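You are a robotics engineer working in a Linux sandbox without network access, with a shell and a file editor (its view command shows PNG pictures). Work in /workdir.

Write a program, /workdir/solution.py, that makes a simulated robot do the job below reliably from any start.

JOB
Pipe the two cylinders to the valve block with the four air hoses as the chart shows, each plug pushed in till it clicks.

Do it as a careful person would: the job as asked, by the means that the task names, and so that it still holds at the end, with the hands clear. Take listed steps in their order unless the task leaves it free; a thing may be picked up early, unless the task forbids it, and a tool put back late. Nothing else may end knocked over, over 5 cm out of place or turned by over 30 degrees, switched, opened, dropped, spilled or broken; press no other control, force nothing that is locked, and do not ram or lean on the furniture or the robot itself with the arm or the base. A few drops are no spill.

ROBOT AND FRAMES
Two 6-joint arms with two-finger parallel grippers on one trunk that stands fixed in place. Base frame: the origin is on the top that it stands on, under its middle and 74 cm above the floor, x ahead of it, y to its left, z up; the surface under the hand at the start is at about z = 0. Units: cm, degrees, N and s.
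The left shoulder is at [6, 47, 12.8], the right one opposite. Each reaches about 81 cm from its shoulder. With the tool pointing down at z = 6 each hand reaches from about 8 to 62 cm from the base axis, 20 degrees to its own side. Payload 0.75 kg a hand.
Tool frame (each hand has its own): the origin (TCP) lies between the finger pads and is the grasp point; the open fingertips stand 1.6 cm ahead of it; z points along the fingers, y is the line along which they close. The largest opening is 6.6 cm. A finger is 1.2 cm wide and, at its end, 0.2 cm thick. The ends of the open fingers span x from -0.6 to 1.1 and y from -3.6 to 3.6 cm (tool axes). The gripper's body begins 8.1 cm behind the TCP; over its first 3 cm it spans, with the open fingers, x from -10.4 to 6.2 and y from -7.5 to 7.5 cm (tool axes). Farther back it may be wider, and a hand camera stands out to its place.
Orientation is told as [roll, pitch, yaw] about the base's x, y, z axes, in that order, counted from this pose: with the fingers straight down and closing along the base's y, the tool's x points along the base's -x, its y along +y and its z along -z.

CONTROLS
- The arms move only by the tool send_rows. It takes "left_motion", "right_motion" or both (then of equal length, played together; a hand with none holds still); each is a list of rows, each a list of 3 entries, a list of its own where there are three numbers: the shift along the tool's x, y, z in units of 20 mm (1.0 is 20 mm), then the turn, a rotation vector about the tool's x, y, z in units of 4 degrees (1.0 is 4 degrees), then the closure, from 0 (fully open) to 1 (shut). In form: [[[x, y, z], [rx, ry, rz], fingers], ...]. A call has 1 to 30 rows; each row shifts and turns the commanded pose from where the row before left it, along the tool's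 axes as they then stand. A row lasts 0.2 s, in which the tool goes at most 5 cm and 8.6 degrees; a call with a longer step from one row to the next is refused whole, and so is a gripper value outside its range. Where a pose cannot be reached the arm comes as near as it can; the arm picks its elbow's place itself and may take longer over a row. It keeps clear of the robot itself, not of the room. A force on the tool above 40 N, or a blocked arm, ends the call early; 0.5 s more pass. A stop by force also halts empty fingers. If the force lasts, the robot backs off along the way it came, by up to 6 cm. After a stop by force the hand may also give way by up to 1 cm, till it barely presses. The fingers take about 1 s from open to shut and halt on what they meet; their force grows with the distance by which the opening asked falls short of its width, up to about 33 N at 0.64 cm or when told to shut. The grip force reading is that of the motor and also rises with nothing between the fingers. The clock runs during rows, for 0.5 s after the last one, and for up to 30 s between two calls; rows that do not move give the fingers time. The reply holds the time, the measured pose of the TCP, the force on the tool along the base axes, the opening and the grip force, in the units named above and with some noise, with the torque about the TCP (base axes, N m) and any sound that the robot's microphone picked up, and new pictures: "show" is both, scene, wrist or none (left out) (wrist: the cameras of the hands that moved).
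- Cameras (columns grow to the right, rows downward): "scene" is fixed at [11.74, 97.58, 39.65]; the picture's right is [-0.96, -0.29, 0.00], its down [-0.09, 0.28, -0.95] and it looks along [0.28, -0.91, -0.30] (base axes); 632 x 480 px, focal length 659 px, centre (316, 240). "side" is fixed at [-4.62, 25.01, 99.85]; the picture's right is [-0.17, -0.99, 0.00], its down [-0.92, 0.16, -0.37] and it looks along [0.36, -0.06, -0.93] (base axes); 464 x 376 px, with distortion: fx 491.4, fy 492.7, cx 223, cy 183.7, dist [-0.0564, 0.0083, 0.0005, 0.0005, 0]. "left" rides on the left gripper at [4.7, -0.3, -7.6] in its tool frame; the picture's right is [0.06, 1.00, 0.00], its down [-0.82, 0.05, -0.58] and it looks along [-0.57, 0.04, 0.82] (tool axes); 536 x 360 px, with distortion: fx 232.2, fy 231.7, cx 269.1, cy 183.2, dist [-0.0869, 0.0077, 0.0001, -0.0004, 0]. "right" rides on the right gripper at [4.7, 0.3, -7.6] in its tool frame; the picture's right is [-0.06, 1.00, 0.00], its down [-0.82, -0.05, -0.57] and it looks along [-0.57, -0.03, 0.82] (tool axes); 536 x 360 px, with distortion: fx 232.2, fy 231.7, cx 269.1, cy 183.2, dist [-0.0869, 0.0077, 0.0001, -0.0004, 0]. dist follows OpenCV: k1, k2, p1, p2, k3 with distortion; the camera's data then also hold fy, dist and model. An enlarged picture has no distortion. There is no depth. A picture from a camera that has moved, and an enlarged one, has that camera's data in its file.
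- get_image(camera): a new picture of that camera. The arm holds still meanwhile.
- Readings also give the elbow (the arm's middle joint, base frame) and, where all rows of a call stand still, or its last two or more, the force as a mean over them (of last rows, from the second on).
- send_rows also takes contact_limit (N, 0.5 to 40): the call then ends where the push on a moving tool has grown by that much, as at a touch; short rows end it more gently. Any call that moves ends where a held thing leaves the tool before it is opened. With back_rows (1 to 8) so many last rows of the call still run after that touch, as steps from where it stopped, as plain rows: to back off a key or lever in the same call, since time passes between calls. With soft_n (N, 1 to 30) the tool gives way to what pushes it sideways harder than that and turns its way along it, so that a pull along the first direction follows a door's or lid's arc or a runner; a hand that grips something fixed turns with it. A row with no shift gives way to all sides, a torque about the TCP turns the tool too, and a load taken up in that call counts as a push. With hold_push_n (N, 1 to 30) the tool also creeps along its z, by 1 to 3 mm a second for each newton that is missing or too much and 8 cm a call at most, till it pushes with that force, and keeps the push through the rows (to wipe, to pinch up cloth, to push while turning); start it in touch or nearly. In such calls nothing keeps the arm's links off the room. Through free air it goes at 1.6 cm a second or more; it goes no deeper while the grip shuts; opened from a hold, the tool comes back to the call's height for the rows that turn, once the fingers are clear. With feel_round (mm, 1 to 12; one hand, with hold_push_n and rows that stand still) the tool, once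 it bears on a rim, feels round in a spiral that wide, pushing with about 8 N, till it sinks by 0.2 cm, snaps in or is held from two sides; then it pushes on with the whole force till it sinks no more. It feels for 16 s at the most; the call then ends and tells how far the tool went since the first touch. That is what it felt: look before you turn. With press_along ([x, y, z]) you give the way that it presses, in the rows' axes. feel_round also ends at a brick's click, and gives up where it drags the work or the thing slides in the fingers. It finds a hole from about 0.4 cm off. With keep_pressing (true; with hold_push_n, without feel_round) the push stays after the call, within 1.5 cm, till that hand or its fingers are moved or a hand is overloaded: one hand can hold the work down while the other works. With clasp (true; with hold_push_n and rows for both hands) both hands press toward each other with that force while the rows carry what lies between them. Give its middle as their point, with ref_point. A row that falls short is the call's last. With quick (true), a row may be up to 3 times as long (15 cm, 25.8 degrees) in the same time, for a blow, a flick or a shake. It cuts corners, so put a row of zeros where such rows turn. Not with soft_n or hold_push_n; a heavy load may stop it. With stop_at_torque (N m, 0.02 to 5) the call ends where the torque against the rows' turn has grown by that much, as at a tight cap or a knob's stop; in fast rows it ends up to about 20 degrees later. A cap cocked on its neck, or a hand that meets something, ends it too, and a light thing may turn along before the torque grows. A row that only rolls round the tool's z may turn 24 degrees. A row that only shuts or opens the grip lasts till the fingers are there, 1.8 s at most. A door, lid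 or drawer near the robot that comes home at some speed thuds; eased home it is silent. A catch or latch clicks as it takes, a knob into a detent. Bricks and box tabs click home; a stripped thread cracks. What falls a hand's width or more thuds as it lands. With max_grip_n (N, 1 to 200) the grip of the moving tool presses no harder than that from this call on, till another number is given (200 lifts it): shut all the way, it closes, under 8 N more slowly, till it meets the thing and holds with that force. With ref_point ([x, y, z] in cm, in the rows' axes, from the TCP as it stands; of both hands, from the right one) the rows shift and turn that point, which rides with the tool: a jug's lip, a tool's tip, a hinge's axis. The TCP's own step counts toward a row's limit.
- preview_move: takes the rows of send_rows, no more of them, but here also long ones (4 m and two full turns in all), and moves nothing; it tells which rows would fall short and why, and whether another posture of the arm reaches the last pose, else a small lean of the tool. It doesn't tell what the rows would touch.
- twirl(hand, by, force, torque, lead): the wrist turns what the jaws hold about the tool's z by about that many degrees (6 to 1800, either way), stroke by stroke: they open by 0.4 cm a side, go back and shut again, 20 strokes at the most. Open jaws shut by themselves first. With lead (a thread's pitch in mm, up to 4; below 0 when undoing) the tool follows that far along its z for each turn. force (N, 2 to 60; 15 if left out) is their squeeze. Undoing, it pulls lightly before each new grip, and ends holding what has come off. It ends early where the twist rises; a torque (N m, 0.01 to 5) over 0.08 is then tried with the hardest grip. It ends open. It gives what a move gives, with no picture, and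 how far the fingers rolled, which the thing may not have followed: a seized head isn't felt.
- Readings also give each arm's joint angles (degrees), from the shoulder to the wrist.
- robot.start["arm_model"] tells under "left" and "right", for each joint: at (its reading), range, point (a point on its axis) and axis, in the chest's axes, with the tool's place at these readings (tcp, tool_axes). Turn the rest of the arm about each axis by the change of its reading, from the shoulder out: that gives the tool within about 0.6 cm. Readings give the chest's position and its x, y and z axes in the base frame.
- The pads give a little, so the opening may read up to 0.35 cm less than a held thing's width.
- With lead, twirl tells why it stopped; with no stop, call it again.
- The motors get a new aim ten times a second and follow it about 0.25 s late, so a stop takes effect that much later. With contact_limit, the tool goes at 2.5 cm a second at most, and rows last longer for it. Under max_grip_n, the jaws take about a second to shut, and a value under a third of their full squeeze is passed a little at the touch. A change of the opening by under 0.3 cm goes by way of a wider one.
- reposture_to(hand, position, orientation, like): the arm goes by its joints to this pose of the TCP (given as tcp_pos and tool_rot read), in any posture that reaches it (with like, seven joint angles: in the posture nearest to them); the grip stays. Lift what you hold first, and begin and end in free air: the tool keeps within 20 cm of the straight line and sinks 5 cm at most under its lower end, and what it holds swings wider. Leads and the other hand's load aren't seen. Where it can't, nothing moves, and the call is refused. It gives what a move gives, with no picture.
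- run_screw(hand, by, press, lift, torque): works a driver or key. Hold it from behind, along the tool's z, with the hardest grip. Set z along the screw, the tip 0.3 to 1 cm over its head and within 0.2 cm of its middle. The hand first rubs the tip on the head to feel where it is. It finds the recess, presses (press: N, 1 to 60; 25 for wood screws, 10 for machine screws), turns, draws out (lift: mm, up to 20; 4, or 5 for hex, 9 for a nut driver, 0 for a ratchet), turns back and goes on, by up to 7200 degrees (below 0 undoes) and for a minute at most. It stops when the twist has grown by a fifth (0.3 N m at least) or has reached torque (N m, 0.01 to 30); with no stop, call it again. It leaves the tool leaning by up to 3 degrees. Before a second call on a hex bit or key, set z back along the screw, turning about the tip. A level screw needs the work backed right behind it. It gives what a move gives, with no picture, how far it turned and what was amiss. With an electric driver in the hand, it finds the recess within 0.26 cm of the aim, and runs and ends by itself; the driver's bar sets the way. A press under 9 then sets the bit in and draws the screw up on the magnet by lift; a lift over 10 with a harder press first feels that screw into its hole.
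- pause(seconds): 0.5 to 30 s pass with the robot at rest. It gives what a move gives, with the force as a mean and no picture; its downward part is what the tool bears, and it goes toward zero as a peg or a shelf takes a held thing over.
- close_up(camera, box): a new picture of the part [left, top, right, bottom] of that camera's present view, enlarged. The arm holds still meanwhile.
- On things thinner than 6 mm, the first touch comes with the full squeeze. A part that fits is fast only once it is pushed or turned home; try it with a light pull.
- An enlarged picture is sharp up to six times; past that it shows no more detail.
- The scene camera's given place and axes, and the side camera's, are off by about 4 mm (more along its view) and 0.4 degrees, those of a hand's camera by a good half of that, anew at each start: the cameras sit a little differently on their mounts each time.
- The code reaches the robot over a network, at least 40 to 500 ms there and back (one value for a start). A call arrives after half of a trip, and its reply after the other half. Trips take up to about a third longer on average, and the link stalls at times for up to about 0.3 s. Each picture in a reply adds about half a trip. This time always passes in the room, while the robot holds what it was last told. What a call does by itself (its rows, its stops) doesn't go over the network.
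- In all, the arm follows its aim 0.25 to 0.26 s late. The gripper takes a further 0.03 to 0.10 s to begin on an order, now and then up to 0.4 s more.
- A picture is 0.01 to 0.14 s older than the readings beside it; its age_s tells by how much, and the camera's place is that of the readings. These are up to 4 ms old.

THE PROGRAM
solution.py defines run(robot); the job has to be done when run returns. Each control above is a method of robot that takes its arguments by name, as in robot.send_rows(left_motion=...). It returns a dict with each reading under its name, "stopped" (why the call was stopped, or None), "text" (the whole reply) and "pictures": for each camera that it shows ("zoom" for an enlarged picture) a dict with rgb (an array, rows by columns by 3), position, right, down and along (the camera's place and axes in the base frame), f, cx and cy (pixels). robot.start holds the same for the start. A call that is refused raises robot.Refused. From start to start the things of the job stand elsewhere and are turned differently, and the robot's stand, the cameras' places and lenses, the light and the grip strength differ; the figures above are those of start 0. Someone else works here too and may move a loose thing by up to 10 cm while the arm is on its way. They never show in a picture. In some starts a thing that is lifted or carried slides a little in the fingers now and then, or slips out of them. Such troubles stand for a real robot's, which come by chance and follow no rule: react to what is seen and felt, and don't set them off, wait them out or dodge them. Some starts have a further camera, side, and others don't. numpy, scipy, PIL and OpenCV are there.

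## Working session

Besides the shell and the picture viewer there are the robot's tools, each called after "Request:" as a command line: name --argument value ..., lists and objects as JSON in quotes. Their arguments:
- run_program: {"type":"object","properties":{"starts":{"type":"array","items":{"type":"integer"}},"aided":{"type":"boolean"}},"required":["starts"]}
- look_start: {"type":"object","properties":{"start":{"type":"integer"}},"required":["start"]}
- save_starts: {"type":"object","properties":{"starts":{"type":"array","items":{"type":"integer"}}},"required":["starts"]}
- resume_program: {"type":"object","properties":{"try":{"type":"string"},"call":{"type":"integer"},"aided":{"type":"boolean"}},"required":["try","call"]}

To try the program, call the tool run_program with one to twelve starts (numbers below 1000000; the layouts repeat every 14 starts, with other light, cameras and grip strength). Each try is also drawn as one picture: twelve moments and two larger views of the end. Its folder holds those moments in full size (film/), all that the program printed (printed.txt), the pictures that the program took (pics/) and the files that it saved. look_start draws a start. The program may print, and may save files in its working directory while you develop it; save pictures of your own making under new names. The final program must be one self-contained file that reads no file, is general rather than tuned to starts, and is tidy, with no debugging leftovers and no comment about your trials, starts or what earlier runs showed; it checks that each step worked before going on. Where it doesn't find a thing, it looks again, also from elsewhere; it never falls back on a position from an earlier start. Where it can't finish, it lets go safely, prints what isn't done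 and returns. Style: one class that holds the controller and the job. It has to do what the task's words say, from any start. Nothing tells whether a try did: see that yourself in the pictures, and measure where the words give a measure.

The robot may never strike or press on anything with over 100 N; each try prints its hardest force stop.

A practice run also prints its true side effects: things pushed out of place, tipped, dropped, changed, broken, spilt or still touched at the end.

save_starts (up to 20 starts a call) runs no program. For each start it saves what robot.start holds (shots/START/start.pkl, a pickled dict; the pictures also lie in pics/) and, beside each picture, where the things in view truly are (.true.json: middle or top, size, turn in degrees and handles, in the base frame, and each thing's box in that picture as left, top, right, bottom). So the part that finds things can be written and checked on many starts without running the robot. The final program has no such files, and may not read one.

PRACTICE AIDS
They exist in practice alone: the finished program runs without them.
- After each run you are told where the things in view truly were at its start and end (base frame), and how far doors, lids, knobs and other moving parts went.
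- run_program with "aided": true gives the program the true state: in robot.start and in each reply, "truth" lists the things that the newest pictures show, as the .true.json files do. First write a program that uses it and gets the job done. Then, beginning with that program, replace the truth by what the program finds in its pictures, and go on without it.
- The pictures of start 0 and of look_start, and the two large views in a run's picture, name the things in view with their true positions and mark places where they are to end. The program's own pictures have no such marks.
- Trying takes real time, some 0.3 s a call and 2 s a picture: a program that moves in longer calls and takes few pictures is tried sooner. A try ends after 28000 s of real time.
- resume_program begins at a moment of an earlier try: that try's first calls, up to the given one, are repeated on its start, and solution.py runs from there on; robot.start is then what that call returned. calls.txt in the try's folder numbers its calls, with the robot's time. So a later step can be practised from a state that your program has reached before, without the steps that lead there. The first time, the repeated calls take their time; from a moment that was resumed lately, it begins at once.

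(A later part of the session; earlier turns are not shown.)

```bash
cd /workdir; cat dev/p3_arm.py; cat dev/devlog.py
```

```text
from p2_see import *


class Arm:
    """Drives the left arm and does the job. Poses are true ones: the readings corrected by the calibration."""

    def __init__(self, robot, side='left', other=None):
        self.robot, self.side, self.shoulder = robot, side, SHOULDERS[side]
        self.sign = np.sign(self.shoulder[1])
        self.other = other or type(self)(robot, 'right', self)
        self.now = robot.start
        self.closure = 0.0
        self.lag = np.zeros(6)
        self.body = np.vstack([lattice(*box) for box in HAND_BOXES])
        picture = robot.start['pictures'][self.side]
        self.gains = grey_gains(picture['rgb'])
        place, axes = self.reading()
        camera_place, camera_axes = camera_pose(picture)
        self.told_mount = axes.T @ (camera_place - place), axes.T @ camera_axes
        self.sightings = []
        self.fingertips = None
        self.adopt(np.r_[np.zeros(11), 23, 15, 0])
        self.chart = np.array([CHART_EDGE, 0, 0])
        self.wanted, self.seated = {}, {}
        self.held = None
        self.clicks = self.pops = 0

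    def note(self, *words):
        pass

    # Kinematics

    def forward(self, q):
        base = spin(2, -q[0])
        elbow = self.shoulder + (base @ spin(1, q[1] + ELBOW_OFFSET))[:, 2] * UPPER_ARM
        fore = base @ spin(1, q[1] + q[2] - 90)
        axes = fore @ spin(0, -q[3]) @ spin(1, q[4]) @ spin(0, -q[5]) @ FLANGE
        return elbow + fore[:, 0] * FOREARM + axes[:, 2] * HAND, axes

    def inverse(self, place, axes):
        """Joint angles for a pose, with the wrist bent forward."""
        wrist = place - axes[:, 2] * HAND - self.shoulder
        far = np.clip(np.linalg.norm(wrist), 1, UPPER_ARM + FOREARM - 1e-3)
        swing = heading_of(wrist)
        rise = 90 - angle_between(wrist, UP)
        upper = np.degrees(np.arccos((UPPER_ARM ** 2 + far ** 2 - FOREARM ** 2) / (2 * UPPER_ARM * far)))
        lower = np.degrees(np.arccos((FOREARM ** 2 + far ** 2 - UPPER_ARM ** 2) / (2 * FOREARM * far)))
        lift = 90 - rise - upper - ELBOW_OFFSET
        m = (spin(2, swing) @ spin(1, lower - rise)).T @ axes @ FLANGE.T
        return np.array([-swing, lift, lower - rise + 90 - lift, -np.degrees(np.arctan2(m[1, 0], -m[2, 0])),
                         np.degrees(np.arccos(np.clip(m[0, 0], -1, 1))), -np.degrees(np.arctan2(m[0, 1], m[0, 2]))])

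    def carry_wrist(self, q, place, point=np.zeros(3)):
        """The first three joints that bring a point of the tool to place while the wrist's joints stay as in q."""
        def where(angles):
            tcp, axes = self.forward(angles)
            return tcp + axes @ point

        q = q.copy()
        for _ in range(12):
            here = where(q)
            miss = place - here
            if miss @ miss < 1e-5:
                break
            slope = np.array([(where(q + d) - here) * 10 for d in np.eye(6)[:3] / 10]).T
            q[:3] += np.clip(np.linalg.solve(slope.T @ slope + 1e-4 * np.eye(3), slope.T @ miss), -10, 10)
        return q

    # Moving

    def call(self, name, **arguments):
        reply = getattr(self.robot, name)(**arguments)
        if self.side + '_tcp_pos' in reply:
            before = self.other.joints()
            self.now = self.other.now = reply
            self.other.lag = self.other.lag + before - self.other.joints()
        for line in reply['text'].splitlines():
            if line.startswith('heard'):
                self.clicks += 'snap' in line
                self.pops += 'pop' in line
        return reply

    def reading(self):
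        axes = Rotation.from_euler('xyz', self.now[self.side + '_tool_rot'], degrees=True).as_matrix()
        return np.array(self.now[self.side + '_tcp_pos']), axes @ FINGERS_DOWN

    def joints(self):
        return self.inverse(*self.reading()) + self.offsets

    def pose(self):
        return self.forward(self.joints())

    def force(self):
        return np.array(self.now[self.side + '_ft_force'])

    def opening(self):
        return self.now[self.side + '_gripper_width']

    def posture(self, place, axes):
        """The joint angles for a pose, or None where it is not within easy reach."""
        q = self.inverse(place, axes)
        read = q - self.offsets
        wrist = place - axes[:, 2] * HAND - self.shoulder
        easy = ((read > JOINT_LOW + 4).all() and (read < JOINT_HIGH - 3).all() and read[2] > 24 and read[4] > 18
                and np.hypot(*wrist[:2]) > 12)
        return q if easy else None

    def send(self, poses, **options):
        place, axes = self.reading()
        rows = []
        for goal in poses:
            for next_place, next_axes in poses_between((place, axes), goal, 4.8, 24 if options.get('quick') else 8.4):
                rows.append([(axes.T @ (next_place - place) / 2).tolist(),
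                             (turn_between(axes, next_axes) / 4).tolist(), self.closure])
                place, axes = next_place, next_axes
        for first in range(0, len(rows), 30):
            reply = self.call('send_rows', **{self.side + '_motion': rows[first:first + 30]}, **options)
            if reply['stopped']:
                self.lag = np.zeros(6)
                raise RuntimeError(reply['stopped'])
        return reply

    def follow(self, postures, **options):
        """Runs through postures. A joint that turns back is first led across the play of its friction.
        The lag is how far each joint's command lies ahead of the joint."""
        last = self.joints()
        play = before = np.clip(self.lag, -JOINT_PLAY, JOINT_PLAY)
        aims = []
        for q in postures:
            play = np.where(abs(q - last) > 0.03, np.sign(q - last) * JOINT_PLAY, play)
            aims.append(self.forward(q - self.offsets + play - before))
            last = q
        reply = self.send(aims, **options)
        self.lag = self.lag + play - before + last - self.joints() if len(aims) == 1 else play
        return reply

    def lead(self, lag):
        """Sets how far each joint's command lies ahead of the joint."""
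        q = self.joints()
        self.send([self.forward(q - self.offsets + lag - self.lag)])
        self.lag = q + lag - self.joints()

    def relax(self):
        self.lead(np.zeros(6))

    def line(self, place, axes=None, step=3.0, **options):
        start = self.pose()
        poses = poses_between(start, (place, start[1] if axes is None else axes), step)
        return self.follow([self.inverse(*pose) for pose in poses], **options)

    def shift(self, by, **options):
        return self.line(self.pose()[0] + by, **options)

    def grip(self, opening):
        self.closure = 1 - opening / FULL_OPENING
        return self.follow([self.joints()])

    def where(self, point):
        place, axes = self.pose()
        return place + axes @ point

    def nudge(self, point, by):
        """A small move of a point of the tool. The wrist, whose joints stick and slip, is left as it is."""
        q = self.joints()
        change = self.carry_wrist(q, self.where(point) + by, point) - q
        return self.follow([q + change * (abs(change) > JOINT_SLIGHT)])

    def dip(self, point):
        """How a point of the tool moves, and the shoulder turns, for 1 cm that the shoulder alone lowers it."""
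        change = np.eye(6)[1] / 10
        place, axes = self.forward(self.joints() + change)
        way = place + axes @ point - self.where(point)
        return way / -way[2], change / -way[2]

    def creep(self, point, target, height, within=0.06, tries=6):
        """Brings a point of the tool to a height from which the shoulder alone lowers it on to the target."""
        for _ in range(tries):
            way = self.dip(point)[0]
            miss = target - way * height - self.where(point)
            if np.linalg.norm(miss + way * miss[2]) < within and abs(miss[2]) < 0.1 + within:
                break
            self.nudge(point, miss * min(1, 1.5 / np.linalg.norm(miss)))

    def leg(self, start, end, arches):
        """Postures between two others: the wrist's joints turn evenly, the TCP runs straight or in an arch."""
        first, last = self.forward(start)[0], self.forward(end)[0]
        best = None
        for arch in arches:
            postures = [self.carry_wrist(start + (end - start) * t,
                                    first + (last - first) * t + UP * arch * min(1, 4 * t, 4 - 4 * t))
                        for t in np.linspace(0, 1, 21)[1:]]
            free = min(min(self.room(*self.forward(q), 3)) for q in postures[1:-2])
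            if not ((postures - self.offsets > JOINT_LOW) & (postures - self.offsets < JOINT_HIGH)).all():
                free -= 10
            if best is None or free > best[0] + 0.3:
                best = free, postures
            if free > 2:
                break
        if best[0] < 2: self.note('leg', round(best[0], 1), end.round())
        return best[1]

    def travel(self, *goals, arches=(0, 4, 8, 14), step=3.0):
        path = [self.joints()]
        for goal in goals:
            end = self.posture(*goal)
            if end is None:
                raise RuntimeError('a pose on the way is out of reach')
            path += self.leg(path[-1], end, arches)
        postures, last = [], self.forward(path[0])
        for a, b in zip(path, path[1:]):
            for t in np.arange(1, 13) / 12:
                q = a + (b - a) * t
                pose = self.forward(q)
                if np.linalg.norm(pose[0] - last[0]) > step or np.linalg.norm(turn_between(last[1], pose[1])) > 6:
                    postures.append(q)
                    last = pose
        return self.follow(postures + [path[-1]])

    # Room to move

    def on_plate(self, x, y, z=0.0):
        return self.origin + self.plate_axes @ [x, y, z]

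    def over_plate(self, x, y, z, yaw, tilt, roll=0):
        return self.on_plate(x, y, z), self.plate_axes @ tool_axes(yaw, tilt, roll)

    def reachable(self, spots):
        return (self.over_plate(*spot) for spot in spots if self.posture(*self.over_plate(*spot)) is not None)

    def port(self, name):
        return self.on_plate(*PORTS[name], PORT_TOP)

    def board(self):
        """The middle of the chart's lower edge, and its axes: backward, to the left and up the board."""
        return self.on_plate(*self.chart[:2]), self.plate_axes @ spin(2, self.chart[2]) @ spin(1, CHART_LEAN)

    def clearance(self, points):
        """Distance of each point from the fittings, the chart and the robot's own post and base."""
        local = (points - self.origin) @ self.plate_axes
        boxes = np.vstack([FITTINGS] + [[x - 0.7, x + 0.7, y - 0.7, y + 0.7, PORT_TOP, 9]
                                        for x, y in (PORTS[name] for name in self.seated)])
        out = np.maximum(boxes[:, 0::2] - local[:, None], local[:, None] - boxes[:, 1::2])
        fittings = (np.linalg.norm(np.maximum(out, 0), axis=2) + np.minimum(out.max(2), 0)).min(1)
        place, axes = self.board()
        board = (points - place) @ axes
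        chart = np.maximum.reduce([-board[:, 0], abs(board[:, 1]) - CHART_HALF_WIDTH, board[:, 2] - CHART_LENGTH])
        post = np.hypot(points[:, 0], points[:, 1]) - 6
        base = np.hypot(*(points - self.shoulder)[:, :2].T) - np.where(points[:, 2] < 10, 11, 7)
        return np.minimum.reduce([fittings, chart, post, base])

    def room(self, place, axes, opening):
        body = place + self.body @ axes.T
        fingers = place + finger_points(opening).reshape(-1, 3) @ axes.T
        return min(self.clearance(body).min(), body[:, 2].min()), self.clearance(fingers).min()

    # Looking and calibrating

    def look(self, at=None, times=1.0):
        """A view of the hand's camera, enlarged round a place where one is given."""
        if at is None:
            picture = self.call('get_image', camera=self.side)['pictures'][self.side]
        else:
            whole = self.placed(self.view_of(self.robot.start['pictures'][self.side]), self.joints() - self.offsets)
            size = np.array(whole.rgb.shape[1::-1])
            half = size / times / 2
            middle = np.clip(project(whole, at), half, size - half)
            box = [int(edge) for edge in (*(middle - half), *(middle + half))]
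            picture = self.call('close_up', camera=self.side, box=box)['pictures']['zoom']
        return self.view_of(picture)

    def view_of(self, picture):
        place, axes = camera_pose(picture)
        axes = axes @ self.told_mount[1].T
        view = SimpleNamespace(rgb=picture['rgb'] * self.gains, bend=picture.get('dist', (0, 0)),
                               focal=np.array([picture['f'], picture.get('fy', picture['f'])]),
                               middle=np.array([picture['cx'], picture['cy']]))
        return self.placed(view, self.inverse(place - axes @ self.told_mount[0], axes))

    def placed(self, view, read):
        place, axes = self.forward(read + self.offsets)
        return SimpleNamespace(**{**vars(view), 'read': read, 'tool': (place, axes),
                                  'place': place + axes @ self.mount[0], 'axes': axes @ self.mount[1]})

    def in_hand(self, view):
        return SimpleNamespace(**{**vars(view), 'place': self.mount[0], 'axes': self.mount[1]})

    def adopt(self, x):
        """Takes a calibration: five joint offsets, the camera's shift and turn, the plate's place and yaw."""
        self.calibration = x
        self.offsets = np.r_[0, x[:5]]
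        self.mount = self.told_mount[0] + x[5:8], turn(x[8:11]) @ self.told_mount[1]
        self.origin, self.plate_axes = np.r_[x[11:13], 0], spin(2, x[13])

    def calibrate(self):
        """Fits the calibration to all sightings and returns their typical miss in pixels."""
        spread = np.r_[0.7, 0.7, 4, 4, 4, [0.25] * 3, [0.3] * 3, 1e3, 1e3, 1e3]

        def misses(x):
            self.adopt(x)
            parts = [project(self.placed(view, view.read), np.array([self.port(name) for name in names])) - pixels
                     for view, names, pixels in self.sightings]
            if self.fingertips is not None:
                parts.append((project(self.in_hand(self.sightings[0][0]), FINGERTIPS) - self.fingertips) / 2)
            return np.concatenate(parts).ravel()

        fit = least_squares(lambda x: np.r_[misses(x) / 0.4, x / spread], self.calibration, loss='soft_l1', f_scale=2)
        return np.percentile(abs(misses(fit.x)), 75)

    def sight_ports(self, view):
        """Names the rings in a view and calibrates with them."""
        first = not self.sightings
        pixels = find_rings(view)
        seen = on_plane(view, pixels, UP * PORT_TOP)
        pairs = match_pattern(seen, np.array([self.port(name) for name in PORTS]), *((60, 30) if first else (15, 6)), 0.5)
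        if len(pairs) < (6 if first else 5):
            return False
        self.sightings.append((view, [list(PORTS)[k] for k, _ in pairs], pixels[[n for _, n in pairs]]))
        miss = self.calibrate()
        self.note('ports', len(pairs), round(miss, 2), self.calibration)
        return True

    def find_plate(self, poses):
        """Looks for the ports from these poses, then calibrates the arm on them from further ones."""
        self.closure = 0.0
        for pose in poses:
            self.travel(pose)
            view = self.look()
            gains = grey_gains(view.rgb)
            self.gains, view.rgb = self.gains * gains, view.rgb * gains
            if self.sight_ports(view):
                break
        else:
            raise RuntimeError('the plate was not found')
        brightest = view.rgb.max(-1)
        for pose in self.reachable(CALIBRATION_POSES[self.side]):
            self.travel(pose, step=3.5)
            view = self.look()
            self.sight_ports(view)
            brightest = np.maximum(brightest, view.rgb.max(-1))
        self.fingertips = find_fingertips(brightest, project(self.in_hand(view), FINGERTIPS))
        miss = self.calibrate()
        self.note('calibrated', len(self.sightings), round(miss, 2), self.calibration)
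        if len(self.sightings) < 4 or miss > 1.5:
            raise RuntimeError(f'the {self.side} arm could not be calibrated on the ports')
import sys,pickle,inspect,os
from p4_job import *
np.set_printoptions(precision=2,suppress=True,linewidth=170,legacy='1.25')
SKIP={'call','send','follow','line','shift','grip','nudge','travel','look','<lambda>','<genexpr>','<listcomp>'}
def overlay(v,fits,txt):
    im=np.clip((np.maximum(v.rgb,0)/255)**.7*255,0,255).astype(np.uint8).copy()
    for f in fits:
        for h in f.hulls: cv2.polylines(im,[(h*16).astype(np.int32)],True,(0,255,0),1,cv2.LINE_AA,4)
    cv2.putText(im,txt,(3,15),0,.5,(255,0,255),2);return im
class Logged:
    MAXT=5
    log=[];fits=[]
    def note(s,*w,view=None,fits=()):
        print('    >',*w)
        if w[0]=='TROUBLE':
            s.troubles=getattr(s,'troubles',0)+1
            if s.troubles>=s.MAXT: raise KeyboardInterrupt
        if view is not None: s.fits.append((len(s.log),w[0],cv2.imencode('.jpg',overlay(view,fits,f'{len(s.log)} {w[0]}')[...,::-1])[1]))
    def call(s,name,**k):
        st=[];f=sys._getframe(1)
        while f:
            if f.f_code.co_name not in SKIP and '/dev/' in f.f_code.co_filename: st.append(f.f_code.co_name)
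            f=f.f_back
        o=super().call(name,**k);o=dict(o);o['tag']='<'.join(st[:2]);o['call']=name;o['args']=k;o['cal']=s.calibration;o['seated']=dict(s.seated);o['chart']=s.chart;o['side']=s.side;s.log.append(o)
        ex=[l[:70] for l in o['text'].split('\n') if l.startswith(('heard','the left tool went'))]
        if 'left_tcp_pos' in o and name!='get_image':
            p,R=s.pose();print(len(s.log),o['tag'],o['time'],((p-s.origin)@s.plate_axes),'F',o[s.side+'_ft_force'],'w',o[s.side+'_gripper_width'],'R'*(s.side=='right'),(o['stopped'] or '')[:90],ex or '')
        else:
            T=o.get('truth') or [];P=s.where(HELD_CENTRE);tr=[t for t in T if t['name'].endswith('plug') and 'hose' in t['name']]
            ch=[(t['centre'],t['yaw']) for t in T if t['name']=='air line chart' and (abs(t['yaw']+90)>.5 or abs(t['centre'][1]-15)>.3)]
            row=min((18.3,23.3,28.3),key=lambda r:abs(r-s.origin[0]));P=(P-s.origin)@s.plate_axes
            tr=sorted(((t['name'].split()[0],(np.array(t['centre'])-[row,15,0]).round(1),t['tilt']) for t in tr),key=lambda t:np.linalg.norm(t[1]-P))[:1]
            print(len(s.log),'PIC',o['tag'],*tr,ch or '',ex or '')
        return o
    def go(s):
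        s.log.clear();s.fits.clear();out=sys.stdout;sys.stdout=open('trace.txt','w',buffering=1)
        try: s.run()
        except KeyboardInterrupt: print('ABORT')
        finally: sys.stdout=out;print(''.join([l[:150] for l in open('trace.txt') if any(w in l for w in('TROUBLE','DONE','ABORT','Not done'))][-6:]));pickle.dump(s.log,open('log.pkl','wb'));pickle.dump(s.fits,open('fits.pkl','wb'))
class X(Logged,Job): pass
```

```bash
cd /workdir; sed -n 1,300p dev/p4_job.py
```

```text
from p3_arm import *


class Job(Arm):

    # The chart

    def on_chart(self, spots):
        """Points of the board, given as (to the left, up the board)."""
        place, axes = self.board()
        return place + np.insert(spots, 0, 0, axis=-1) @ axes.T

    def chart_trials(self, view, spots, around, reach, count):
        """Trial poses of the chart, and for each the pixels at which the spots of the board would show."""
        trials = around + lattice(*np.c_[np.negative(reach), reach], (count, count, count))
        local = np.insert(spots.reshape(-1, 2), 0, 0, axis=-1) @ spin(1, CHART_LEAN).T
        turns = Rotation.from_rotvec(trials * UP, degrees=True).as_matrix()
        points = (trials * (1 - UP))[:, None] + local @ turns.transpose(0, 2, 1)
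        return trials, project(view, self.origin + points @ self.plate_axes.T)

    def sight_dots(self, view):
        """Finds the chart by its eight dots and returns the colour of each port, or None."""
        inks = np.dstack([cv2.GaussianBlur(tint(view.rgb, colour)[1], (0, 0), view.focal[0] / 130) for colour in COLOURS])
        probes = np.array(list(CHART_DOTS.values()))[:, None] + [[0, 0], [0.9, 0.9], [0.9, -0.9], [-0.9, 0.9], [-0.9, -0.9]]
        best = self.chart
        for reach, count in (((9, 9, 24), 25), ((1, 1, 4), 11)):
            trials, pixels = self.chart_trials(view, probes, best, reach, count)
            seen = sample(inks, pixels).reshape(len(trials), 2, 4, 5, 4)
            dots = seen[..., 0, :] - seen[..., 1:, :].mean(-2)
            winner = dots.max(2).sum((1, 2)).argmax()
            best = trials[winner]
        picks = [linear_sum_assignment(-group) for group in dots[winner]]
        weakest = min(group[pick].min() for group, pick in zip(dots[winner], picks))
        self.note('chart', best, round(weakest, 2))
        if weakest < 0.35:
            return None
        self.chart = best
        return dict(zip(CHART_DOTS, (COLOURS[k] for pick in picks for k in pick[1])))

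    def read_chart(self):
        for pose in self.reachable(CHART_POSES):
            self.travel(pose)
            colours = self.sight_dots(self.look(self.on_chart(np.array([0.0, 17.0])), 1.4))
            if colours:
                return colours
        raise RuntimeError('the chart could not be read')

    def trace_chart(self, views):
        """Measures the chart's pose more closely, on the lower border of the bright board."""
        border = np.array([(y, 0.45, 0, 1) for y in range(-20, 21)]
                          + [(side * CHART_HALF_WIDTH, up, -side, 0) for side in (-1, 1) for up in range(1, 11)])
        for reach, gap in (((2, 2, 4), 0.4), ((0.4, 0.4, 0.8), 0.15)):
            probes = np.array([border[:, :2] + border[:, 2:] * gap, border[:, :2] - border[:, 2:] * gap])
            scores = 0
            for view in views:
                trials, pixels = self.chart_trials(view, probes, self.chart, reach, 17)
                light = np.log(cv2.GaussianBlur(view.rgb.mean(-1), (0, 0), 0.8) + 10)
                shown = in_picture(view, pixels) & (sample(covered(view, self.fingers_in(view), 6), pixels) < 0.5)
                inner, outer = np.split(np.where(shown, sample(light, pixels), np.nan), 2, axis=1)
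                scores = scores + np.nansum(np.clip(inner - outer, -0.4, 0.4), axis=1)
            self.chart = trials[scores.argmax()]
        self.note('traced', self.chart, round(scores.max(), 1))

    def chart_floor(self):
        """The middle of the chart's lower edge, and level axes: backward, to the left and up."""
        place, axes = self.board()
        return place, axes @ spin(1, -CHART_LEAN)

    def caught_hoses(self):
        """Colour and side of each plug that lies behind the line of the chart's lower edge: its hose may run under it."""
        views = []
        for pose in self.reachable(EDGE_POSES):
            self.travel(pose)
            views.append(self.look())
        self.trace_chart(views)
        place, axes = self.chart_floor()
        caught = set()
        for view in views:
            for colour in COLOURS:
                for score, centre, _ in self.loose_plugs(view, colour):
                    behind, aside, _ = (centre - place) @ axes
                    if score > 0.75 and -0.5 < behind < 12 and abs(aside) < CHART_HALF_WIDTH + 12:
                        self.note('edge', colour, round(score, 2), behind, aside)
                        caught.add((colour, np.sign(aside)))
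        return sorted(caught)

    # Freeing a hose that is caught under the board

    def find_catch(self, view, colour, cell=0.08):
        """Where a hose goes in under the board, and places to take it as (cost, spot, way). None if it lies free."""
        place, axes = self.chart_floor()
        back, aside = np.meshgrid(np.arange(-14, -0.05, cell), np.arange(-38, 38, cell))
        floor = place + np.dstack([back, aside, np.full_like(back, HOSE_RADIUS)]) @ axes.T
        pixels = project(view, floor)
        shown = in_picture(view, pixels) & (sample(covered(view, self.fingers_in(view), 3), pixels) < 0.5)
        inks = {ink: ndimage.binary_opening(shown & (sample(tint(view.rgb, ink)[1], pixels) > least))
                for ink, least in zip(COLOURS, (0.95, 0.45, 0.45, 0.45))}
        mask = inks.pop(colour)
        self.dbg = sample(view.rgb, pixels), mask, inks
        touching = mask & (back > -0.45) & (abs(aside) < CHART_HALF_WIDTH - 0.2)
        if not touching.any():
            return None
        hose, others = floor[mask], floor[np.any(list(inks.values()), 0)]

        def around(points, spot, radius):
            return points[np.linalg.norm(points - spot, axis=1) < radius]

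        one_sided, entry = max(((np.linalg.norm(around(hose, end, 2).mean(0) - end), end)
                                for end in floor[touching][[0, -1]]), key=lambda end: end[0])
        self.note('catch', round(one_sided, 2), (entry - place) @ axes)
        if one_sided < 0.6:
            return None
        holds = []
        for point in around(hose, entry, 15.5)[::30]:
            piece = around(hose, point, 1.3)
            spot = piece.mean(0)
            _, spreads, ways = np.linalg.svd(piece - spot, full_matrices=False)
            reach, gap = np.linalg.norm(spot - entry), np.linalg.norm(others - spot, axis=1).min(initial=1.2)
            if len(piece) > 100 and spreads[0] > 3 * spreads[1] and reach > 5:
                holds.append((-gap - 0.1 * reach, spot, ways[0] * np.sign(ways[0] @ (spot - entry))))
        return entry, sorted(holds, key=lambda hold: hold[0])

    def look_for_catch(self, colour):
        """Looks along this arm's half of the board, and again from further out if the hose shows no end there."""
        self.closure = 0.0
        for aside in (8, 16):
            poses = list(self.reachable((self.chart[0] - back, self.sign * (aside + out), 21, self.sign * yaw, tilt)
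                                        for back, out, yaw, tilt in CATCH_POSES))
            self.travel(*poses[:1])
            view = self.look()
            for _ in range(2):
                self.trace_chart([view])
            catch = self.find_catch(view, colour)
            if catch:
                return catch
        return None

    def towing(self, spot, height, heading):
        """A pose that holds the hose over a spot, with its loose end toward heading, or None."""
        turns = [grip_axes(level(heading), np.cross(level(heading), UP), angle) for angle in range(GRIP_ANGLE, 121, 10)]
        poses = [(np.r_[spot[:2], height] - axes[:, 2] * GRIP_AHEAD, axes) for axes in turns]
        poses = [pose for pose in poses if self.posture(*pose) is not None]
        return max(poses, key=lambda pose: min(self.room(*pose, 1)[0], 1.5), default=None)

    def tow(self, *steps):
        self.travel(*filter(None, (self.towing(*step) for step in steps)), arches=(0,))

    def take_hose(self, entry, holds, outward):
        """Takes the hose and carries it round its entry till it lies back on itself. Returns where it was taken."""
        for _, spot, way in holds:
            reach = np.linalg.norm(spot - entry)
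            swing = (heading_of(spot - entry) - outward + 180) % 360 - 180
            steps = [(entry + level(outward + swing * share) * reach * 0.8, reach * 0.3, outward + swing * share)
                     for share in (0.75, 0.4) if abs(swing) > 50]
            steps.append((entry + self.chart_floor()[1] @ [-4.5, self.sign * reach * 0.75, 0], TOW_HEIGHT, outward))
            grasp = self.plan_grasp(spot + UP * 0.3, way, 1.0)
            if grasp is None or abs(grasp.skew) > 12 or not all(self.towing(*step) for step in steps):
                continue
            self.note('hold', (spot - self.origin) @ self.plate_axes, way, grasp.cost)
            self.closure = 1 - 1.3 / FULL_OPENING
            self.travel((grasp.place + UP * 7, grasp.axes))
            self.line(grasp.place + UP * 2.2, grasp.axes, step=1.0)
            self.set_down(UP * GRIP_AHEAD, spot + UP * 0.15)
            self.grip(0)
            self.relax()
            self.shift(UP * 1.5)
            if not 0.07 < self.opening() < 1:
                break
            self.tow(*steps)
            return spot
        raise RuntimeError('the hose could not be taken')

    def pinch_poses(self):
        """Poses above this arm's side edge of the board, beside it and round it."""
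        backward, _, upward = self.board()[1].T
        axes = spin(2, self.sign * 7) @ frame_of(-upward, backward * self.sign)
        around = self.on_chart(np.array([self.sign * (CHART_HALF_WIDTH - 3.5), 10.5]))
        beside = around - axes[:, 2] * 9.5
        return (beside + [-4, 0, 9], axes), (beside, axes), (around, axes)

    def hold_chart(self, poses):
        """Pinches the board's edge, and leans down and outward on it."""
        self.closure = 0.0
        self.travel(poses[0])
        for pose in poses[1:]:
            self.line(*pose, step=1.5)
        self.grip(0)
        if self.opening() < 0.12:
            raise RuntimeError('the chart could not be held')
        self.lead(self.lag + [-3.5 * self.sign, 3, 0, 0, 0, 0])

    def leave_chart(self, poses):
        """Sets the chart back where it was taken and lets go of it."""
        self.relax()
        self.line(*poses[2], step=1.0)
        self.grip(FULL_OPENING)
        self.line(*poses[1], step=1.5)
        self.travel(poses[0])
        self.rest()

    def haul(self, heading, far):
        """Pulls the held hose until it gives, rocking it where it sticks. Tells whether it came free."""
        way, start = level(heading), self.where(UP * GRIP_AHEAD)
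        strained = slack = stuck = 0
        for _ in range(60):
            pull, gone = -self.force() @ way, (self.where(UP * GRIP_AHEAD) - start) @ way
            strained, slack, stuck = max(strained, pull), (slack + 1) * (pull < 8), (stuck + 1) * (pull > 19)
            self.note('haul', round(gone, 1), round(pull, 1), self.opening(), self.other.opening())
            step = way * (gone + np.clip((23 - pull) / 4, -0.5, 2)) + np.cross(way, UP) * -self.sign * 2.5 * (stuck > 1)
            pose = self.towing(start + step, TOW_HEIGHT, heading)
            if pose is None or self.opening() < 0.04 or slack > 2 and (strained > 10 or gone > far):
                break
            self.line(*pose, step=1.0)
            self.shot()
        self.relax()
        return slack > 0 and self.opening() > 0.04

    def draw_out(self, entry, holds):
        """A caught hose sticks fast along its length, but slides sideways when it is pulled back on itself.
        So this hand draws it off the board's corner while the other holds the chart, then lays it down in front."""
        place, axes = self.chart_floor()
        ahead, out = heading_of(axes[:, 0]), axes[:, 1] * self.sign
        corner = place + out * CHART_HALF_WIDTH
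        outward, inward = ahead + self.sign * (90 + PULL_ANGLE), ahead - self.sign * 95
        spot = self.take_hose(entry, holds, outward)
        reach, left = np.linalg.norm(spot - entry), np.linalg.norm(corner - entry)
        self.shot()
        self.other.chart = self.chart
        poses = self.other.pinch_poses()
        try:
            self.other.hold_chart(poses)
            self.shot()
            free = self.haul(outward, reach * 0.3 + left + 8)
            if free:
                clear = corner - axes[:, 0] * 14 + out * 10
                self.tow((clear + out * 4, 25, ahead + 180 - self.sign * 55), (clear, 38, ahead + 180 - self.sign * 15))
                self.shot()
        finally:
            self.other.leave_chart(poses)
        if free:
            lays = [(corner - out * far - axes[:, 0] * 6, 1.2, inward) for far in (32, 26, 20, 14)]
            self.tow((clear - out * 16, 22, inward - self.sign * 35), *[lay for lay in lays if self.towing(*lay)][:1])
        else:
            self.tow((corner + out * 4 - axes[:, 0] * 8, 1.2, outward))

    def free_hose(self, colour):
        if not self.sightings:
            self.other.rest()
            self.find_plate(self.reachable(RIGHT_PLATE_POSES))
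        for _ in range(4):
            catch = self.look_for_catch(colour)
            if catch is None:
                return
            try:
                self.draw_out(*catch)
            except RuntimeError as trouble:
                self.note('TROUBLE', trouble)
                self.relax()
            self.grip(2)
            self.shift(UP * 8)

    def rest(self):
        self.travel((np.array([25, 40 * self.sign, 25]), FINGERS_DOWN))

    def shot(self):
        pass

    # Taking a plug

    def fingers_in(self, view):
        return view.tool[0] + finger_points(self.opening()) @ view.tool[1].T

    def loose_plugs(self, view, colour):
        corners = self.on_chart(lattice((-CHART_HALF_WIDTH, CHART_HALF_WIDTH), (0.6, CHART_LENGTH), (0, 0), (9, 9, 1))[:, :2])
        ports = [self.port(name) + box_corners([-0.9, 0.9, -0.9, 0.9, -0.5, 2.8 * (name in self.seated)]) for name in PORTS]
        hidden = np.maximum(covered(view, [corners, *ports]), covered(view, self.fingers_in(view), 3))
        fittings = covered(view, [self.origin + box_corners(box) @ self.plate_axes.T for box in FITTINGS])
        self.dbg = hidden
        return find_lying_plugs(view, colour, hidden, fittings)

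    def plan_grasp(self, centre, along, least_opening=2.0):
        """The easiest way to take a lying plug, or None. The jaws may stand skew; they turn the plug as they shut."""
        best = None
        for skew in (0, 12, -12, 22, -22, 32, -32, 42, -42):
            opening = least_opening + abs(skew) * 0.04
            aim = spin(2, skew) @ along
            for angle in (GRIP_ANGLE, 65, 55):
                for lean in (0, 8, -8, 16, -16):
                    cost = abs(angle - GRIP_ANGLE) * 0.15 + lean ** 2 * 0.012 + abs(skew) * 0.1
                    axes = turn(aim, lean) @ grip_axes(aim, np.cross(aim, UP), angle)
                    place = centre - along * 0.15 - axes[:, 2] * GRIP_AHEAD
                    if best and cost > best.cost or any(self.posture(place + UP * z, axes) is None for z in (0, 7)):
                        continue
                    body, fingers = self.room(place, axes, opening)
                    cost += 3 * max(0, 1.4 - body) + 3 * max(0, 0.6 - fingers)
                    if body > 0.5 and fingers > -0.1 and (best is None or cost < best.cost):
                        best = SimpleNamespace(cost=cost, place=place, axes=axes, opening=opening, skew=skew, angle=angle)
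        return best

    def rise(self):
```

```bash
cd /workdir; sed -n 300,600p dev/p4_job.py
```

```text
    def rise(self):
        place, axes = self.pose()
        for height in (TRAVEL_HEIGHT, 14, 11):
            goal = np.r_[place[:2], height]
            if place[2] < height - 1 and self.posture(goal, axes) is not None:
                return [(goal, axes)]
        return []

    def measure_lying(self, colour, centre, along, doubt):
        """Measures a plug from close by, and how much of other hoses lies beside its barrel, ahead of it and behind."""
        view = self.look(centre, 3)
        hulls = [cv2.convexHull(project(view, finger[:12]).astype(np.float32)) for finger in self.fingers_in(view)]
        fit = fit_lying_plug(view, colour, centre, along, doubt, hulls)
        if fit.support < 0.18:
            self.note('lying', None, view=view, fits=[fit])
            return None
        fit.along = unit(fit.along * (1 - UP))
        axes = frame_of(fit.along, np.cross(UP, fit.along))
        free = 1 - covered(view, [*self.fingers_in(view), fit.centre + turned(BARREL) @ axes.T], 3)
        inks = {other: tint(view.rgb, other)[1] * free for other in COLOURS[1:]}

        def clutter(lengthwise, across, colours):
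            spots = fit.centre + lattice(lengthwise, across, (-0.35, -0.35), (9, 25, 1)) @ axes.T
            seen = np.max([sample(inks[other], project(view, spots.reshape(25, 9, 3))) for other in colours], 0)
            return (seen > 0.5).mean() * np.ptp(across)

        others = [other for other in inks if other != colour]
        fit.beside = clutter((-0.9, 0.9), (-1.4, 1.4), others)
        fit.ahead, fit.behind = clutter((2.3, 3.3), (-0.7, 0.7), others), clutter((-3.3, -2.3), (-0.7, 0.7), others)
        self.note('lying', fit.centre, fit.along, round(fit.support, 2), 'clutter', np.array([fit.beside, fit.ahead, fit.behind]), view=view, fits=[fit])
        return fit

    def part_hoses(self, plug, ahead):
        """Sets the nearly shut fingers down at one end of a plug and opens them, to sweep other hoses aside."""
        grasp = self.plan_grasp(plug.centre + plug.along * (3.2 if ahead else -2.9), plug.along, 3.6)
        if grasp is None or grasp.skew:
            return
        between = UP * GRIP_AHEAD
        aim = grasp.place + grasp.axes @ between
        self.closure = 1 - 0.7 / FULL_OPENING
        self.line(grasp.place + UP * 2.2, grasp.axes, step=1.0)
        self.set_down(between, aim)
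        self.grip(4.4)
        self.shift(UP * 4)

    def set_down(self, point, aim):
        self.creep(point, aim + UP * 1.0, 0.4, within=0.15, tries=2)
        for height in (0.6, 0, -0.05):
            self.nudge(point, aim + UP * height - self.where(point))
        self.note('down', self.where(point) - aim)

    def close_in(self, colour, centre, along):
        """Brings the open hand over a plug and measures it from there. It may have been moved meanwhile."""
        ends = [True, False]
        for _ in range(6):
            grasp = self.plan_grasp(centre, along)
            if grasp is None:
                return None
            self.closure = 0.0
            self.travel(*self.rise() * int(np.linalg.norm(self.pose()[0] - centre) > 12), (grasp.place + UP * 7, grasp.axes))
            seen = [(score - 0.03 * np.linalg.norm(at - centre), at, way)
                    for score, at, way in self.loose_plugs(self.look(), colour)]
            score, at, way = max(seen, key=lambda plug: plug[0], default=(0, centre, along))
            self.note('near', round(score, 2), at, way)
            if score < 0.55:
                return None
            if np.linalg.norm(at - centre) < 2 and angle_between(way, along) < 25:
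                plug = self.measure_lying(colour, at, way, 0.6)
                if plug is None or plug.beside < 0.08 or not ends:
                    return plug
                self.part_hoses(plug, ends.pop(-1 if plug.ahead > plug.behind + 0.05 else 0))
            centre, along = at, way
        return None

    def check_hold(self, colour, view=None):
        """Measures the plug between the fingers."""
        if not 0.95 < self.opening() < 1.4:
            raise RuntimeError('the plug is not between the fingers')
        view = self.in_hand(view or self.look(self.where(HELD_CENTRE), 2.5))
        fit = fit_held_plug(view, colour, *((self.held.centre, self.held.along) if self.held else (HELD_CENTRE, HELD_ALONG)))
        fit.tip = fit.centre + fit.along * PLUG_HALF
        self.note('held', fit.centre - HELD_CENTRE, round(angle_between(fit.along, UP), 1), round(fit.along[1] * 57, 1), round(fit.support, 2), view=view, fits=[fit])
        if fit.support < 0.15:
            raise RuntimeError('the plug is not seen between the fingers')
        if not 38 < angle_between(fit.along, UP) < 85 or np.linalg.norm(fit.centre - HELD_CENTRE - HELD_ALONG * 0.25) > 0.8:
            raise RuntimeError('the plug has slipped in the fingers')
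        self.held = fit

    def take(self, colour, plug):
        grasp = self.plan_grasp(plug.centre, plug.along)
        if grasp is None:
            raise RuntimeError('the plug is out of reach')
        self.note('grasp', round(grasp.cost, 1), grasp.skew, grasp.angle)
        self.closure = 1 - grasp.opening / FULL_OPENING
        self.line(grasp.place + UP * 2.2, grasp.axes, step=1.0)
        closer = self.measure_lying(colour, plug.centre, plug.along, 0.3)
        centre = closer.centre if closer and closer.support > 0.6 * plug.support else plug.centre
        self.set_down(UP * GRIP_AHEAD, np.r_[centre[:2], max(centre[2], 0.4)] - plug.along * 0.15)
        self.grip(0)
        self.shift(UP * 7)
        self.check_hold(colour)

    def fetch(self, colour):
        """Looks for a loose plug of a colour from one place after another and takes it. Of two, the left one."""
        mistaken = []
        for pose in self.reachable(SURVEY_POSES):
            self.closure = 0.0
            self.travel(*self.rise(), pose)
            choice = []
            for score, centre, along in self.loose_plugs(self.look(), colour)[:4]:
                grasp = self.plan_grasp(centre, along)
                self.note('plug', round(score, 2), (centre - self.origin) @ self.plate_axes, round(heading_of(along)), grasp and round(grasp.cost, 1))
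                if grasp and score > 0.7 and all(np.linalg.norm(centre - other) > 1 for other in mistaken):
                    choice.append((min(score, 1.05) + 0.003 * centre[1] - 0.02 * grasp.cost, centre, along))
            if choice:
                _, centre, along = max(choice, key=lambda plug: plug[0])
                plug = self.close_in(colour, centre, along)
                if plug:
                    return self.take(colour, plug)
                mistaken.append(centre)
        raise RuntimeError(f'no loose {colour} plug was found within reach')

    def first_reachable(self, poses):
        for pose in poses:
            if self.posture(*pose) is not None and min(self.room(*pose, 3)) > 1:
                return [pose]
        return []

    def swing_tail(self, name):
        """Poses that let the hose hang and then trail, so that its free end comes to lie where the hand can take it."""
        axes = self.pose()[1]
        x, y, z, heading = {'1': (10, 31, 42, 68), 'LIFT DOWN': (16, 26, 37, 52)}.get(name, (16, 26, 37, 44))
        trail = np.array(PORTS[name]) + level(heading)[:2] * 16
        poses = self.first_reachable((self.on_plate(13 + dx, 30, 20), axes) for dx in (0, 3, 6))
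        for spot in ((x - 3, y + 2, z, -20, 18), (x, y, z, 45, 22), (*trail, 22, 40, 22)):
            poses += self.first_reachable(self.over_plate(*np.add(spot, (dx, 0, 0, 0, tilt)))
                                          for dx in (0, 2, 4, 7) for tilt in (0, 8, 16))
        return poses

    # Plugging in

    def entry_axes(self, heading):
        return grip_axes(-UP, np.cross(UP, level(heading))) @ grip_axes(self.held.along, np.eye(3)[1]).T

    def plan_entry(self, name):
        """The heading of the hand for pushing the held plug straight down into a port."""
        best = None
        wanted = -100 if name.startswith('LID') else -25
        for heading in range(-120, 46, 5):
            axes = self.entry_axes(heading)
            place = self.port(name) + UP * 1.2 - axes @ self.held.centre
            back = place - axes[:, 2] * 4
            postures = [self.posture(spot, axes) for spot in (place, back, back + UP * 9, place + UP * 10)]
            if any(q is None for q in postures):
                continue
            body, fingers = self.room(place, axes, 2.4)
            cost = (abs(heading - wanted) * 0.02 + 2 * max(0, 2.5 - body) + 3 * max(0, 0.6 - fingers)
                    + max(0, 1.5 - self.room(back, axes, 2.4)[0]) + 0.1 * max(0, 35 - postures[0][4]))
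            if body > 0.3 and fingers > 0 and (best is None or cost < best[0]):
                best = cost, heading
        self.note('entry', name, best)
        if best is None:
            raise RuntimeError('the plug sits too awkwardly in the fingers')
        return best[1]

    def hover(self, top, heading, height):
        axes = self.entry_axes(heading)
        return top + UP * height - axes @ self.held.tip, axes

    def sight_port(self, name, top, doubt):
        """Measures the held plug and the port under it in one picture and returns the port's middle."""
        view = self.look((self.where(self.held.centre - self.held.along) + top) / 2, 2.2)
        self.check_hold(self.wanted[name], view)
        fit = fit_port(view, top, doubt, self.held.hulls)
        self.note('port', fit.centre - self.port(name), round(fit.support, 2), 'tip', self.where(self.held.tip) - fit.centre, 'tilt', self.pose()[1] @ self.held.along * 57, view=view, fits=[self.held, fit])
        return fit.centre if fit.support > 0.3 else top

    def enter(self, top):
        """Lowers the pin into the port, feeling round for it if need be. Tells whether it is in."""
        tip = self.held.tip
        for step in (0.45 + (self.where(tip) - top)[2], 0.25, 0.25, 0.25):
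            self.follow([self.joints() + self.dip(tip)[1] * step])
            self.note('sunk', self.where(tip) - top)
            if (top - self.where(tip))[2] > 0.3 or self.force()[2] > 5.5:
                break
        if (top - self.where(tip))[2] < 0.3:
            self.call('send_rows', left_motion=[[[0, 0, 0], [0, 0, 0], 1]] * 5, hold_push_n=7, feel_round=3,
                      press_along=(self.reading()[1].T @ -UP).tolist())
            self.lag = np.zeros(6)
            self.note('FELT', self.where(tip) - top)
        miss = self.where(tip) - top
        return miss[2] < -0.3 and np.hypot(*miss[:2]) < 0.6

    def press(self, top, clicks):
        """Presses the plug straight down till it clicks. The joints are soft: each is led by as much as its share
        of the load bends it, and only the shoulder moves on."""
        tip, start, shoulder = self.held.tip, self.joints(), np.eye(6)[1]
        poses = [self.forward(start + change) for change in np.eye(6) / 10]
        levers = np.array([(self.where(tip) - place - axes @ tip)[2] for place, axes in poses]) / np.radians(10)
        for push in (8, 12, 15, 18, 20, 22):
            if self.clicks > clicks or (top - self.where(tip))[2] > 1.3:
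                break
            self.lead((start - self.joints()) * (1 - shoulder) + JOINT_PLAY * shoulder + push * levers / JOINT_STIFFNESS)
            self.note('push', push, self.where(tip) - top, self.joints() - start)

    def insert(self, name, via):
        heading = self.plan_entry(name)
        top = self.port(name)
        place, axes = self.hover(top, heading, 9)
        self.travel(*via, (place - level(heading) * 2, axes))
        self.check_hold(self.wanted[name])
        heading = self.plan_entry(name)
        self.line(*self.hover(top, heading, 1.8), step=2.0)
        clicks = self.clicks
        for _ in range(3):
            top = self.sight_port(name, top, 0.6)
            if angle_between(self.pose()[1] @ self.held.along, -UP) > 3:
                self.line(*self.hover(top, self.plan_entry(name), 1.2), step=1.0)
            self.creep(self.held.tip, top, 0.7, within=0.2, tries=3)
            top = self.sight_port(name, top, 0.3)
            self.creep(self.held.tip, top, 0.35)
            self.note('aim', self.where(self.held.tip) - top)
            if self.enter(top):
                self.press(top, clicks)
            self.note('RESULT', name, self.clicks > clicks, self.where(self.held.tip) - top, self.lag)
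            self.relax()
            if self.clicks > clicks:
                break
            self.sight_port(name, top, 0.3)
            for _ in range(3):
                self.nudge(self.held.tip, UP * np.clip((top - self.where(self.held.tip))[2] + 1.4, 0, 1.2))
        else:
            raise RuntimeError(f'the plug did not click into {name}')
        self.look(self.where(self.held.tip), 2.2)
        self.seated[name] = self.wanted[name]
        self.held = None
        self.grip(2.4)
        self.shift(-self.pose()[1][:, 2] * 4, step=1.5)
        self.look(top + UP, 2)
        self.shift(UP * 9)

    # The job

    def let_go(self, name):
        """Lays down what the hand may hold, where it can be taken again, and leaves the hand open in free air."""
        self.held = None
        self.relax()
        if self.closure == 1 and self.opening() > 0.3:
            other = [port for port, colour in self.seated.items() if colour == self.wanted[name]]
            y = min(PORTS[other[0]][1] + 20, 30) if other else 26
            axes = self.plate_axes @ grip_axes(level(80), np.cross(level(80), UP))
            poses = [pose for z in (TRAVEL_HEIGHT, 2.2)
                     for pose in self.first_reachable((self.on_plate(x, y, z), axes) for x in (16, 18, 14))]
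            self.travel(*self.rise(), *poses)
        self.grip(3)
        self.shift(UP * 6)

    def connect(self, name):
        colour = self.wanted[name]
        self.fetch(colour)
        self.insert(name, self.rise() if colour in self.seated.values() else self.swing_tail(name))

    def prepare(self):
        self.other.line(np.array([25, -40, 25.0]), FINGERS_DOWN)
        self.find_plate((np.array([x, y, 30.0]), FINGERS_DOWN) for x, y in PLATE_SPOTS)
        self.wanted = self.read_chart()
        caught = self.caught_hoses()
        self.other.adopt(np.r_[np.zeros(11), self.calibration[11:]])
        self.other.chart = self.chart
        for colour, side in caught:
            (self if side == self.sign else self.other).free_hose(colour)
            if side != self.sign:
                self.other.rest()

    def run(self):
        self.prepare()
        for name in ORDER:
            for _ in range(3):
                try:
                    self.connect(name)
                    break
                except RuntimeError as trouble:
                    self.note('TROUBLE', trouble)
                    self.let_go(name)
        self.closure = 0.0
        self.travel(self.over_plate(-10, 6, 24, -20, 30))
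        self.look()
        for y, x in ((16.5, 2.4), (0, 0), (-16.5, 2.4)):
            self.look(self.on_plate(x, y, 5.5), 3)
        print('DONE', self.seated, self.pops)
```

```bash
cd /workdir; cat dev/off2.py dev/ed.py dev/dry.py dev/tails.py dev/tag.py dev/fits.py; ls runs | tail -30
```

```text
from devlog import *
import glob
from lib import mont,load
def logof(run): return pickle.load(open(sorted(glob.glob(f'/workdir/runs/{run}*'))[0]+'/log.pkl','rb'))
def restore(run,cls=Job):
    L=logof(run);n=int(sorted(glob.glob(f'/workdir/runs/{run}*'))[0].split('start')[1]);a=cls(SimpleNamespace(start=load(n%14)));a.note=lambda *w,**k:None
    a.gains=grey_gains([o for o in L if o.get('pictures')][1]['pictures']['left']['rgb'])
    a.adopt([x for x in L if x.get('side','left')=='left'][-1]['cal'])
    return a,L
def at(a,L,i):
    a.now=[x for x in L[:i] if 'left_gripper_width' in x][-1];a.seated=L[i-1]['seated'];a.adopt(L[i-1]['cal'])
    return a.view_of(list(L[i-1]['pictures'].values())[0])
def sub(f,a,b,n=1):
    s=open(f).read();assert a in s,(f,a);open(f,'w').write(s.replace(a,b,n))
def cut(f,a,b,new):
    s=open(f).read();i=s.index(a);j=s.index(b,i);open(f,'w').write(s[:i]+new+s[j:])
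# kinematic stand-in built on a logged moment
from off2 import *
class Dry:
    class Refused(Exception): pass
    def __init__(s,start,o): s.start=start;s.o=dict(o);s.pic=list(o['pictures'].values())[0];s.width=.28;s.o['stopped']=None;s.o['text']='heard: snap'
    def send_rows(s,**k):
        o=s.o=dict(s.o);o['pictures']={}
        for h in('left','right'):
            p=np.array(o[h+'_tcp_pos']);R=Rotation.from_euler('xyz',o[h+'_tool_rot'],degrees=True).as_matrix()@FINGERS_DOWN
            for d,r,g in k.get(h+'_motion',[]):
                m=3 if k.get('quick') else 1
                assert np.linalg.norm(d)<=2.5*m and np.linalg.norm(r)<=2.15*m,(d,r)
                p=p+R@d*2;R=R@turn(r,4);o['time']=round(o['time']+.2,1);o[h+'_gripper_width']=s.width if g==1 else round(6.6*(1-g),2)
            o[h+'_tcp_pos']=p.tolist();o[h+'_tool_rot']=Rotation.from_matrix(R@FINGERS_DOWN).as_euler('xyz',degrees=True).tolist()
        return o
    def get_image(s,camera): return dict(s.o,pictures={camera:s.pic})
    def close_up(s,camera,box): return dict(s.o,pictures={'zoom':s.pic})
def dry(run,i,cls=X):
    b,L=restore(run);r=Dry(b.robot.start,L[i-1]);a=cls(r);a.gains=b.gains;a.adopt(L[i-1]['cal']);a.chart=L[i-1]['chart'];a.now=[x for x in L[:i] if 'left_tcp_pos' in x][-1];r.o.update({k:v for k,v in a.now.items() if k.startswith(('left_','right_','time'))});r.o['truth']=[]
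    return a
from off2 import *
import os
ROW={1:18.3,6:18.3,12:18.3,2:28.3,7:28.3,9:28.3,10:28.3}
for pat in sys.argv[1:]:
  for run in sorted(glob.glob(f'/workdir/runs/{pat}*')):
    run=os.path.basename(run);n=int(run.split('start')[1]);row=ROW.get(n%14,23.3)
    if not os.path.exists(f'/workdir/runs/{run}/log.pkl'): continue
    L=logof(run);done=set();s=''
    for o in L:
        if not o.get('pictures') or not o['tag'].startswith('fetch'): continue
        for port,c in o['seated'].items():
            if port in done: continue
            done.add(port)
            if list(o['seated'].values()).count(c)>1: continue
            P=[(np.array(t['centre'])-[row,15,0]).round(0).astype(int) for t in o['truth'] if t['name']==c+' hose plug' and np.hypot(*(np.array(t['centre'][:2])-[row,15]-PORTS[port]))>1]
            s+=f' {port}:{P[0] if P else None}'
    print(run,s)
import sys,re
from lib import *
def pics(run,pat,cam=None):
    L=pickle.load(open(sorted(glob.glob(f'/workdir/runs/{run}*'))[0]+'/log.pkl','rb'))
    for i,o in enumerate(L):
        if re.search(pat,o['tag']):
            for k,p in o.get('pictures',{}).items():
                if cam is None or k in cam: yield i+1,o,k,p
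if __name__=='__main__':
    ims=[];a=sys.argv
    lo,hi=(map(int,a[5].split(':')) if len(a)>5 else (0,9999))
    for i,o,k,p in pics(a[1],a[2],a[3].split(',')):
        if not lo<=i<=hi: continue
        im=p['rgb'].copy()
        if k=='scene': im=im[:400,100:520].copy()
        cv2.putText(im,f"{i} {o['tag']}",(3,15),0,.55,(255,0,255),2);ims.append(im)
    mont(ims[:16],int(a[4]),'/workdir/v/a.png');print(len(ims))
import sys,re
from lib import *
a=sys.argv;F=pickle.load(open(sorted(glob.glob(f'/workdir/runs/{a[1]}*'))[0]+'/fits.pkl','rb'))
lo,hi=map(int,a[3].split(':'));crop=len(a)>5
ims=[cv2.imdecode(j,1)[...,::-1] for i,k,j in F if re.search(a[2],k) and lo<=i<=hi]
if crop: ims=[np.vstack([im[:20,:200],im[:,168:368]]) for im in ims]
print(len(ims));mont(ims[:int(a[4])*(3 if not crop else 3)],int(a[4]),'/workdir/v/a.png')
030_start5
031_start0
031_start10
031_start11
031_start5
032_start0
032_start10
032_start11
032_start5
033_start0
033_start10
033_start11
033_start4
034_start0
034_start10
034_start11
034_start4
034_start5
035_start0
035_start10
035_start11
035_start4
035_start5
036_start14
036_start15
036_start16
036_start17
036_start18
036_start19
036_start20
```

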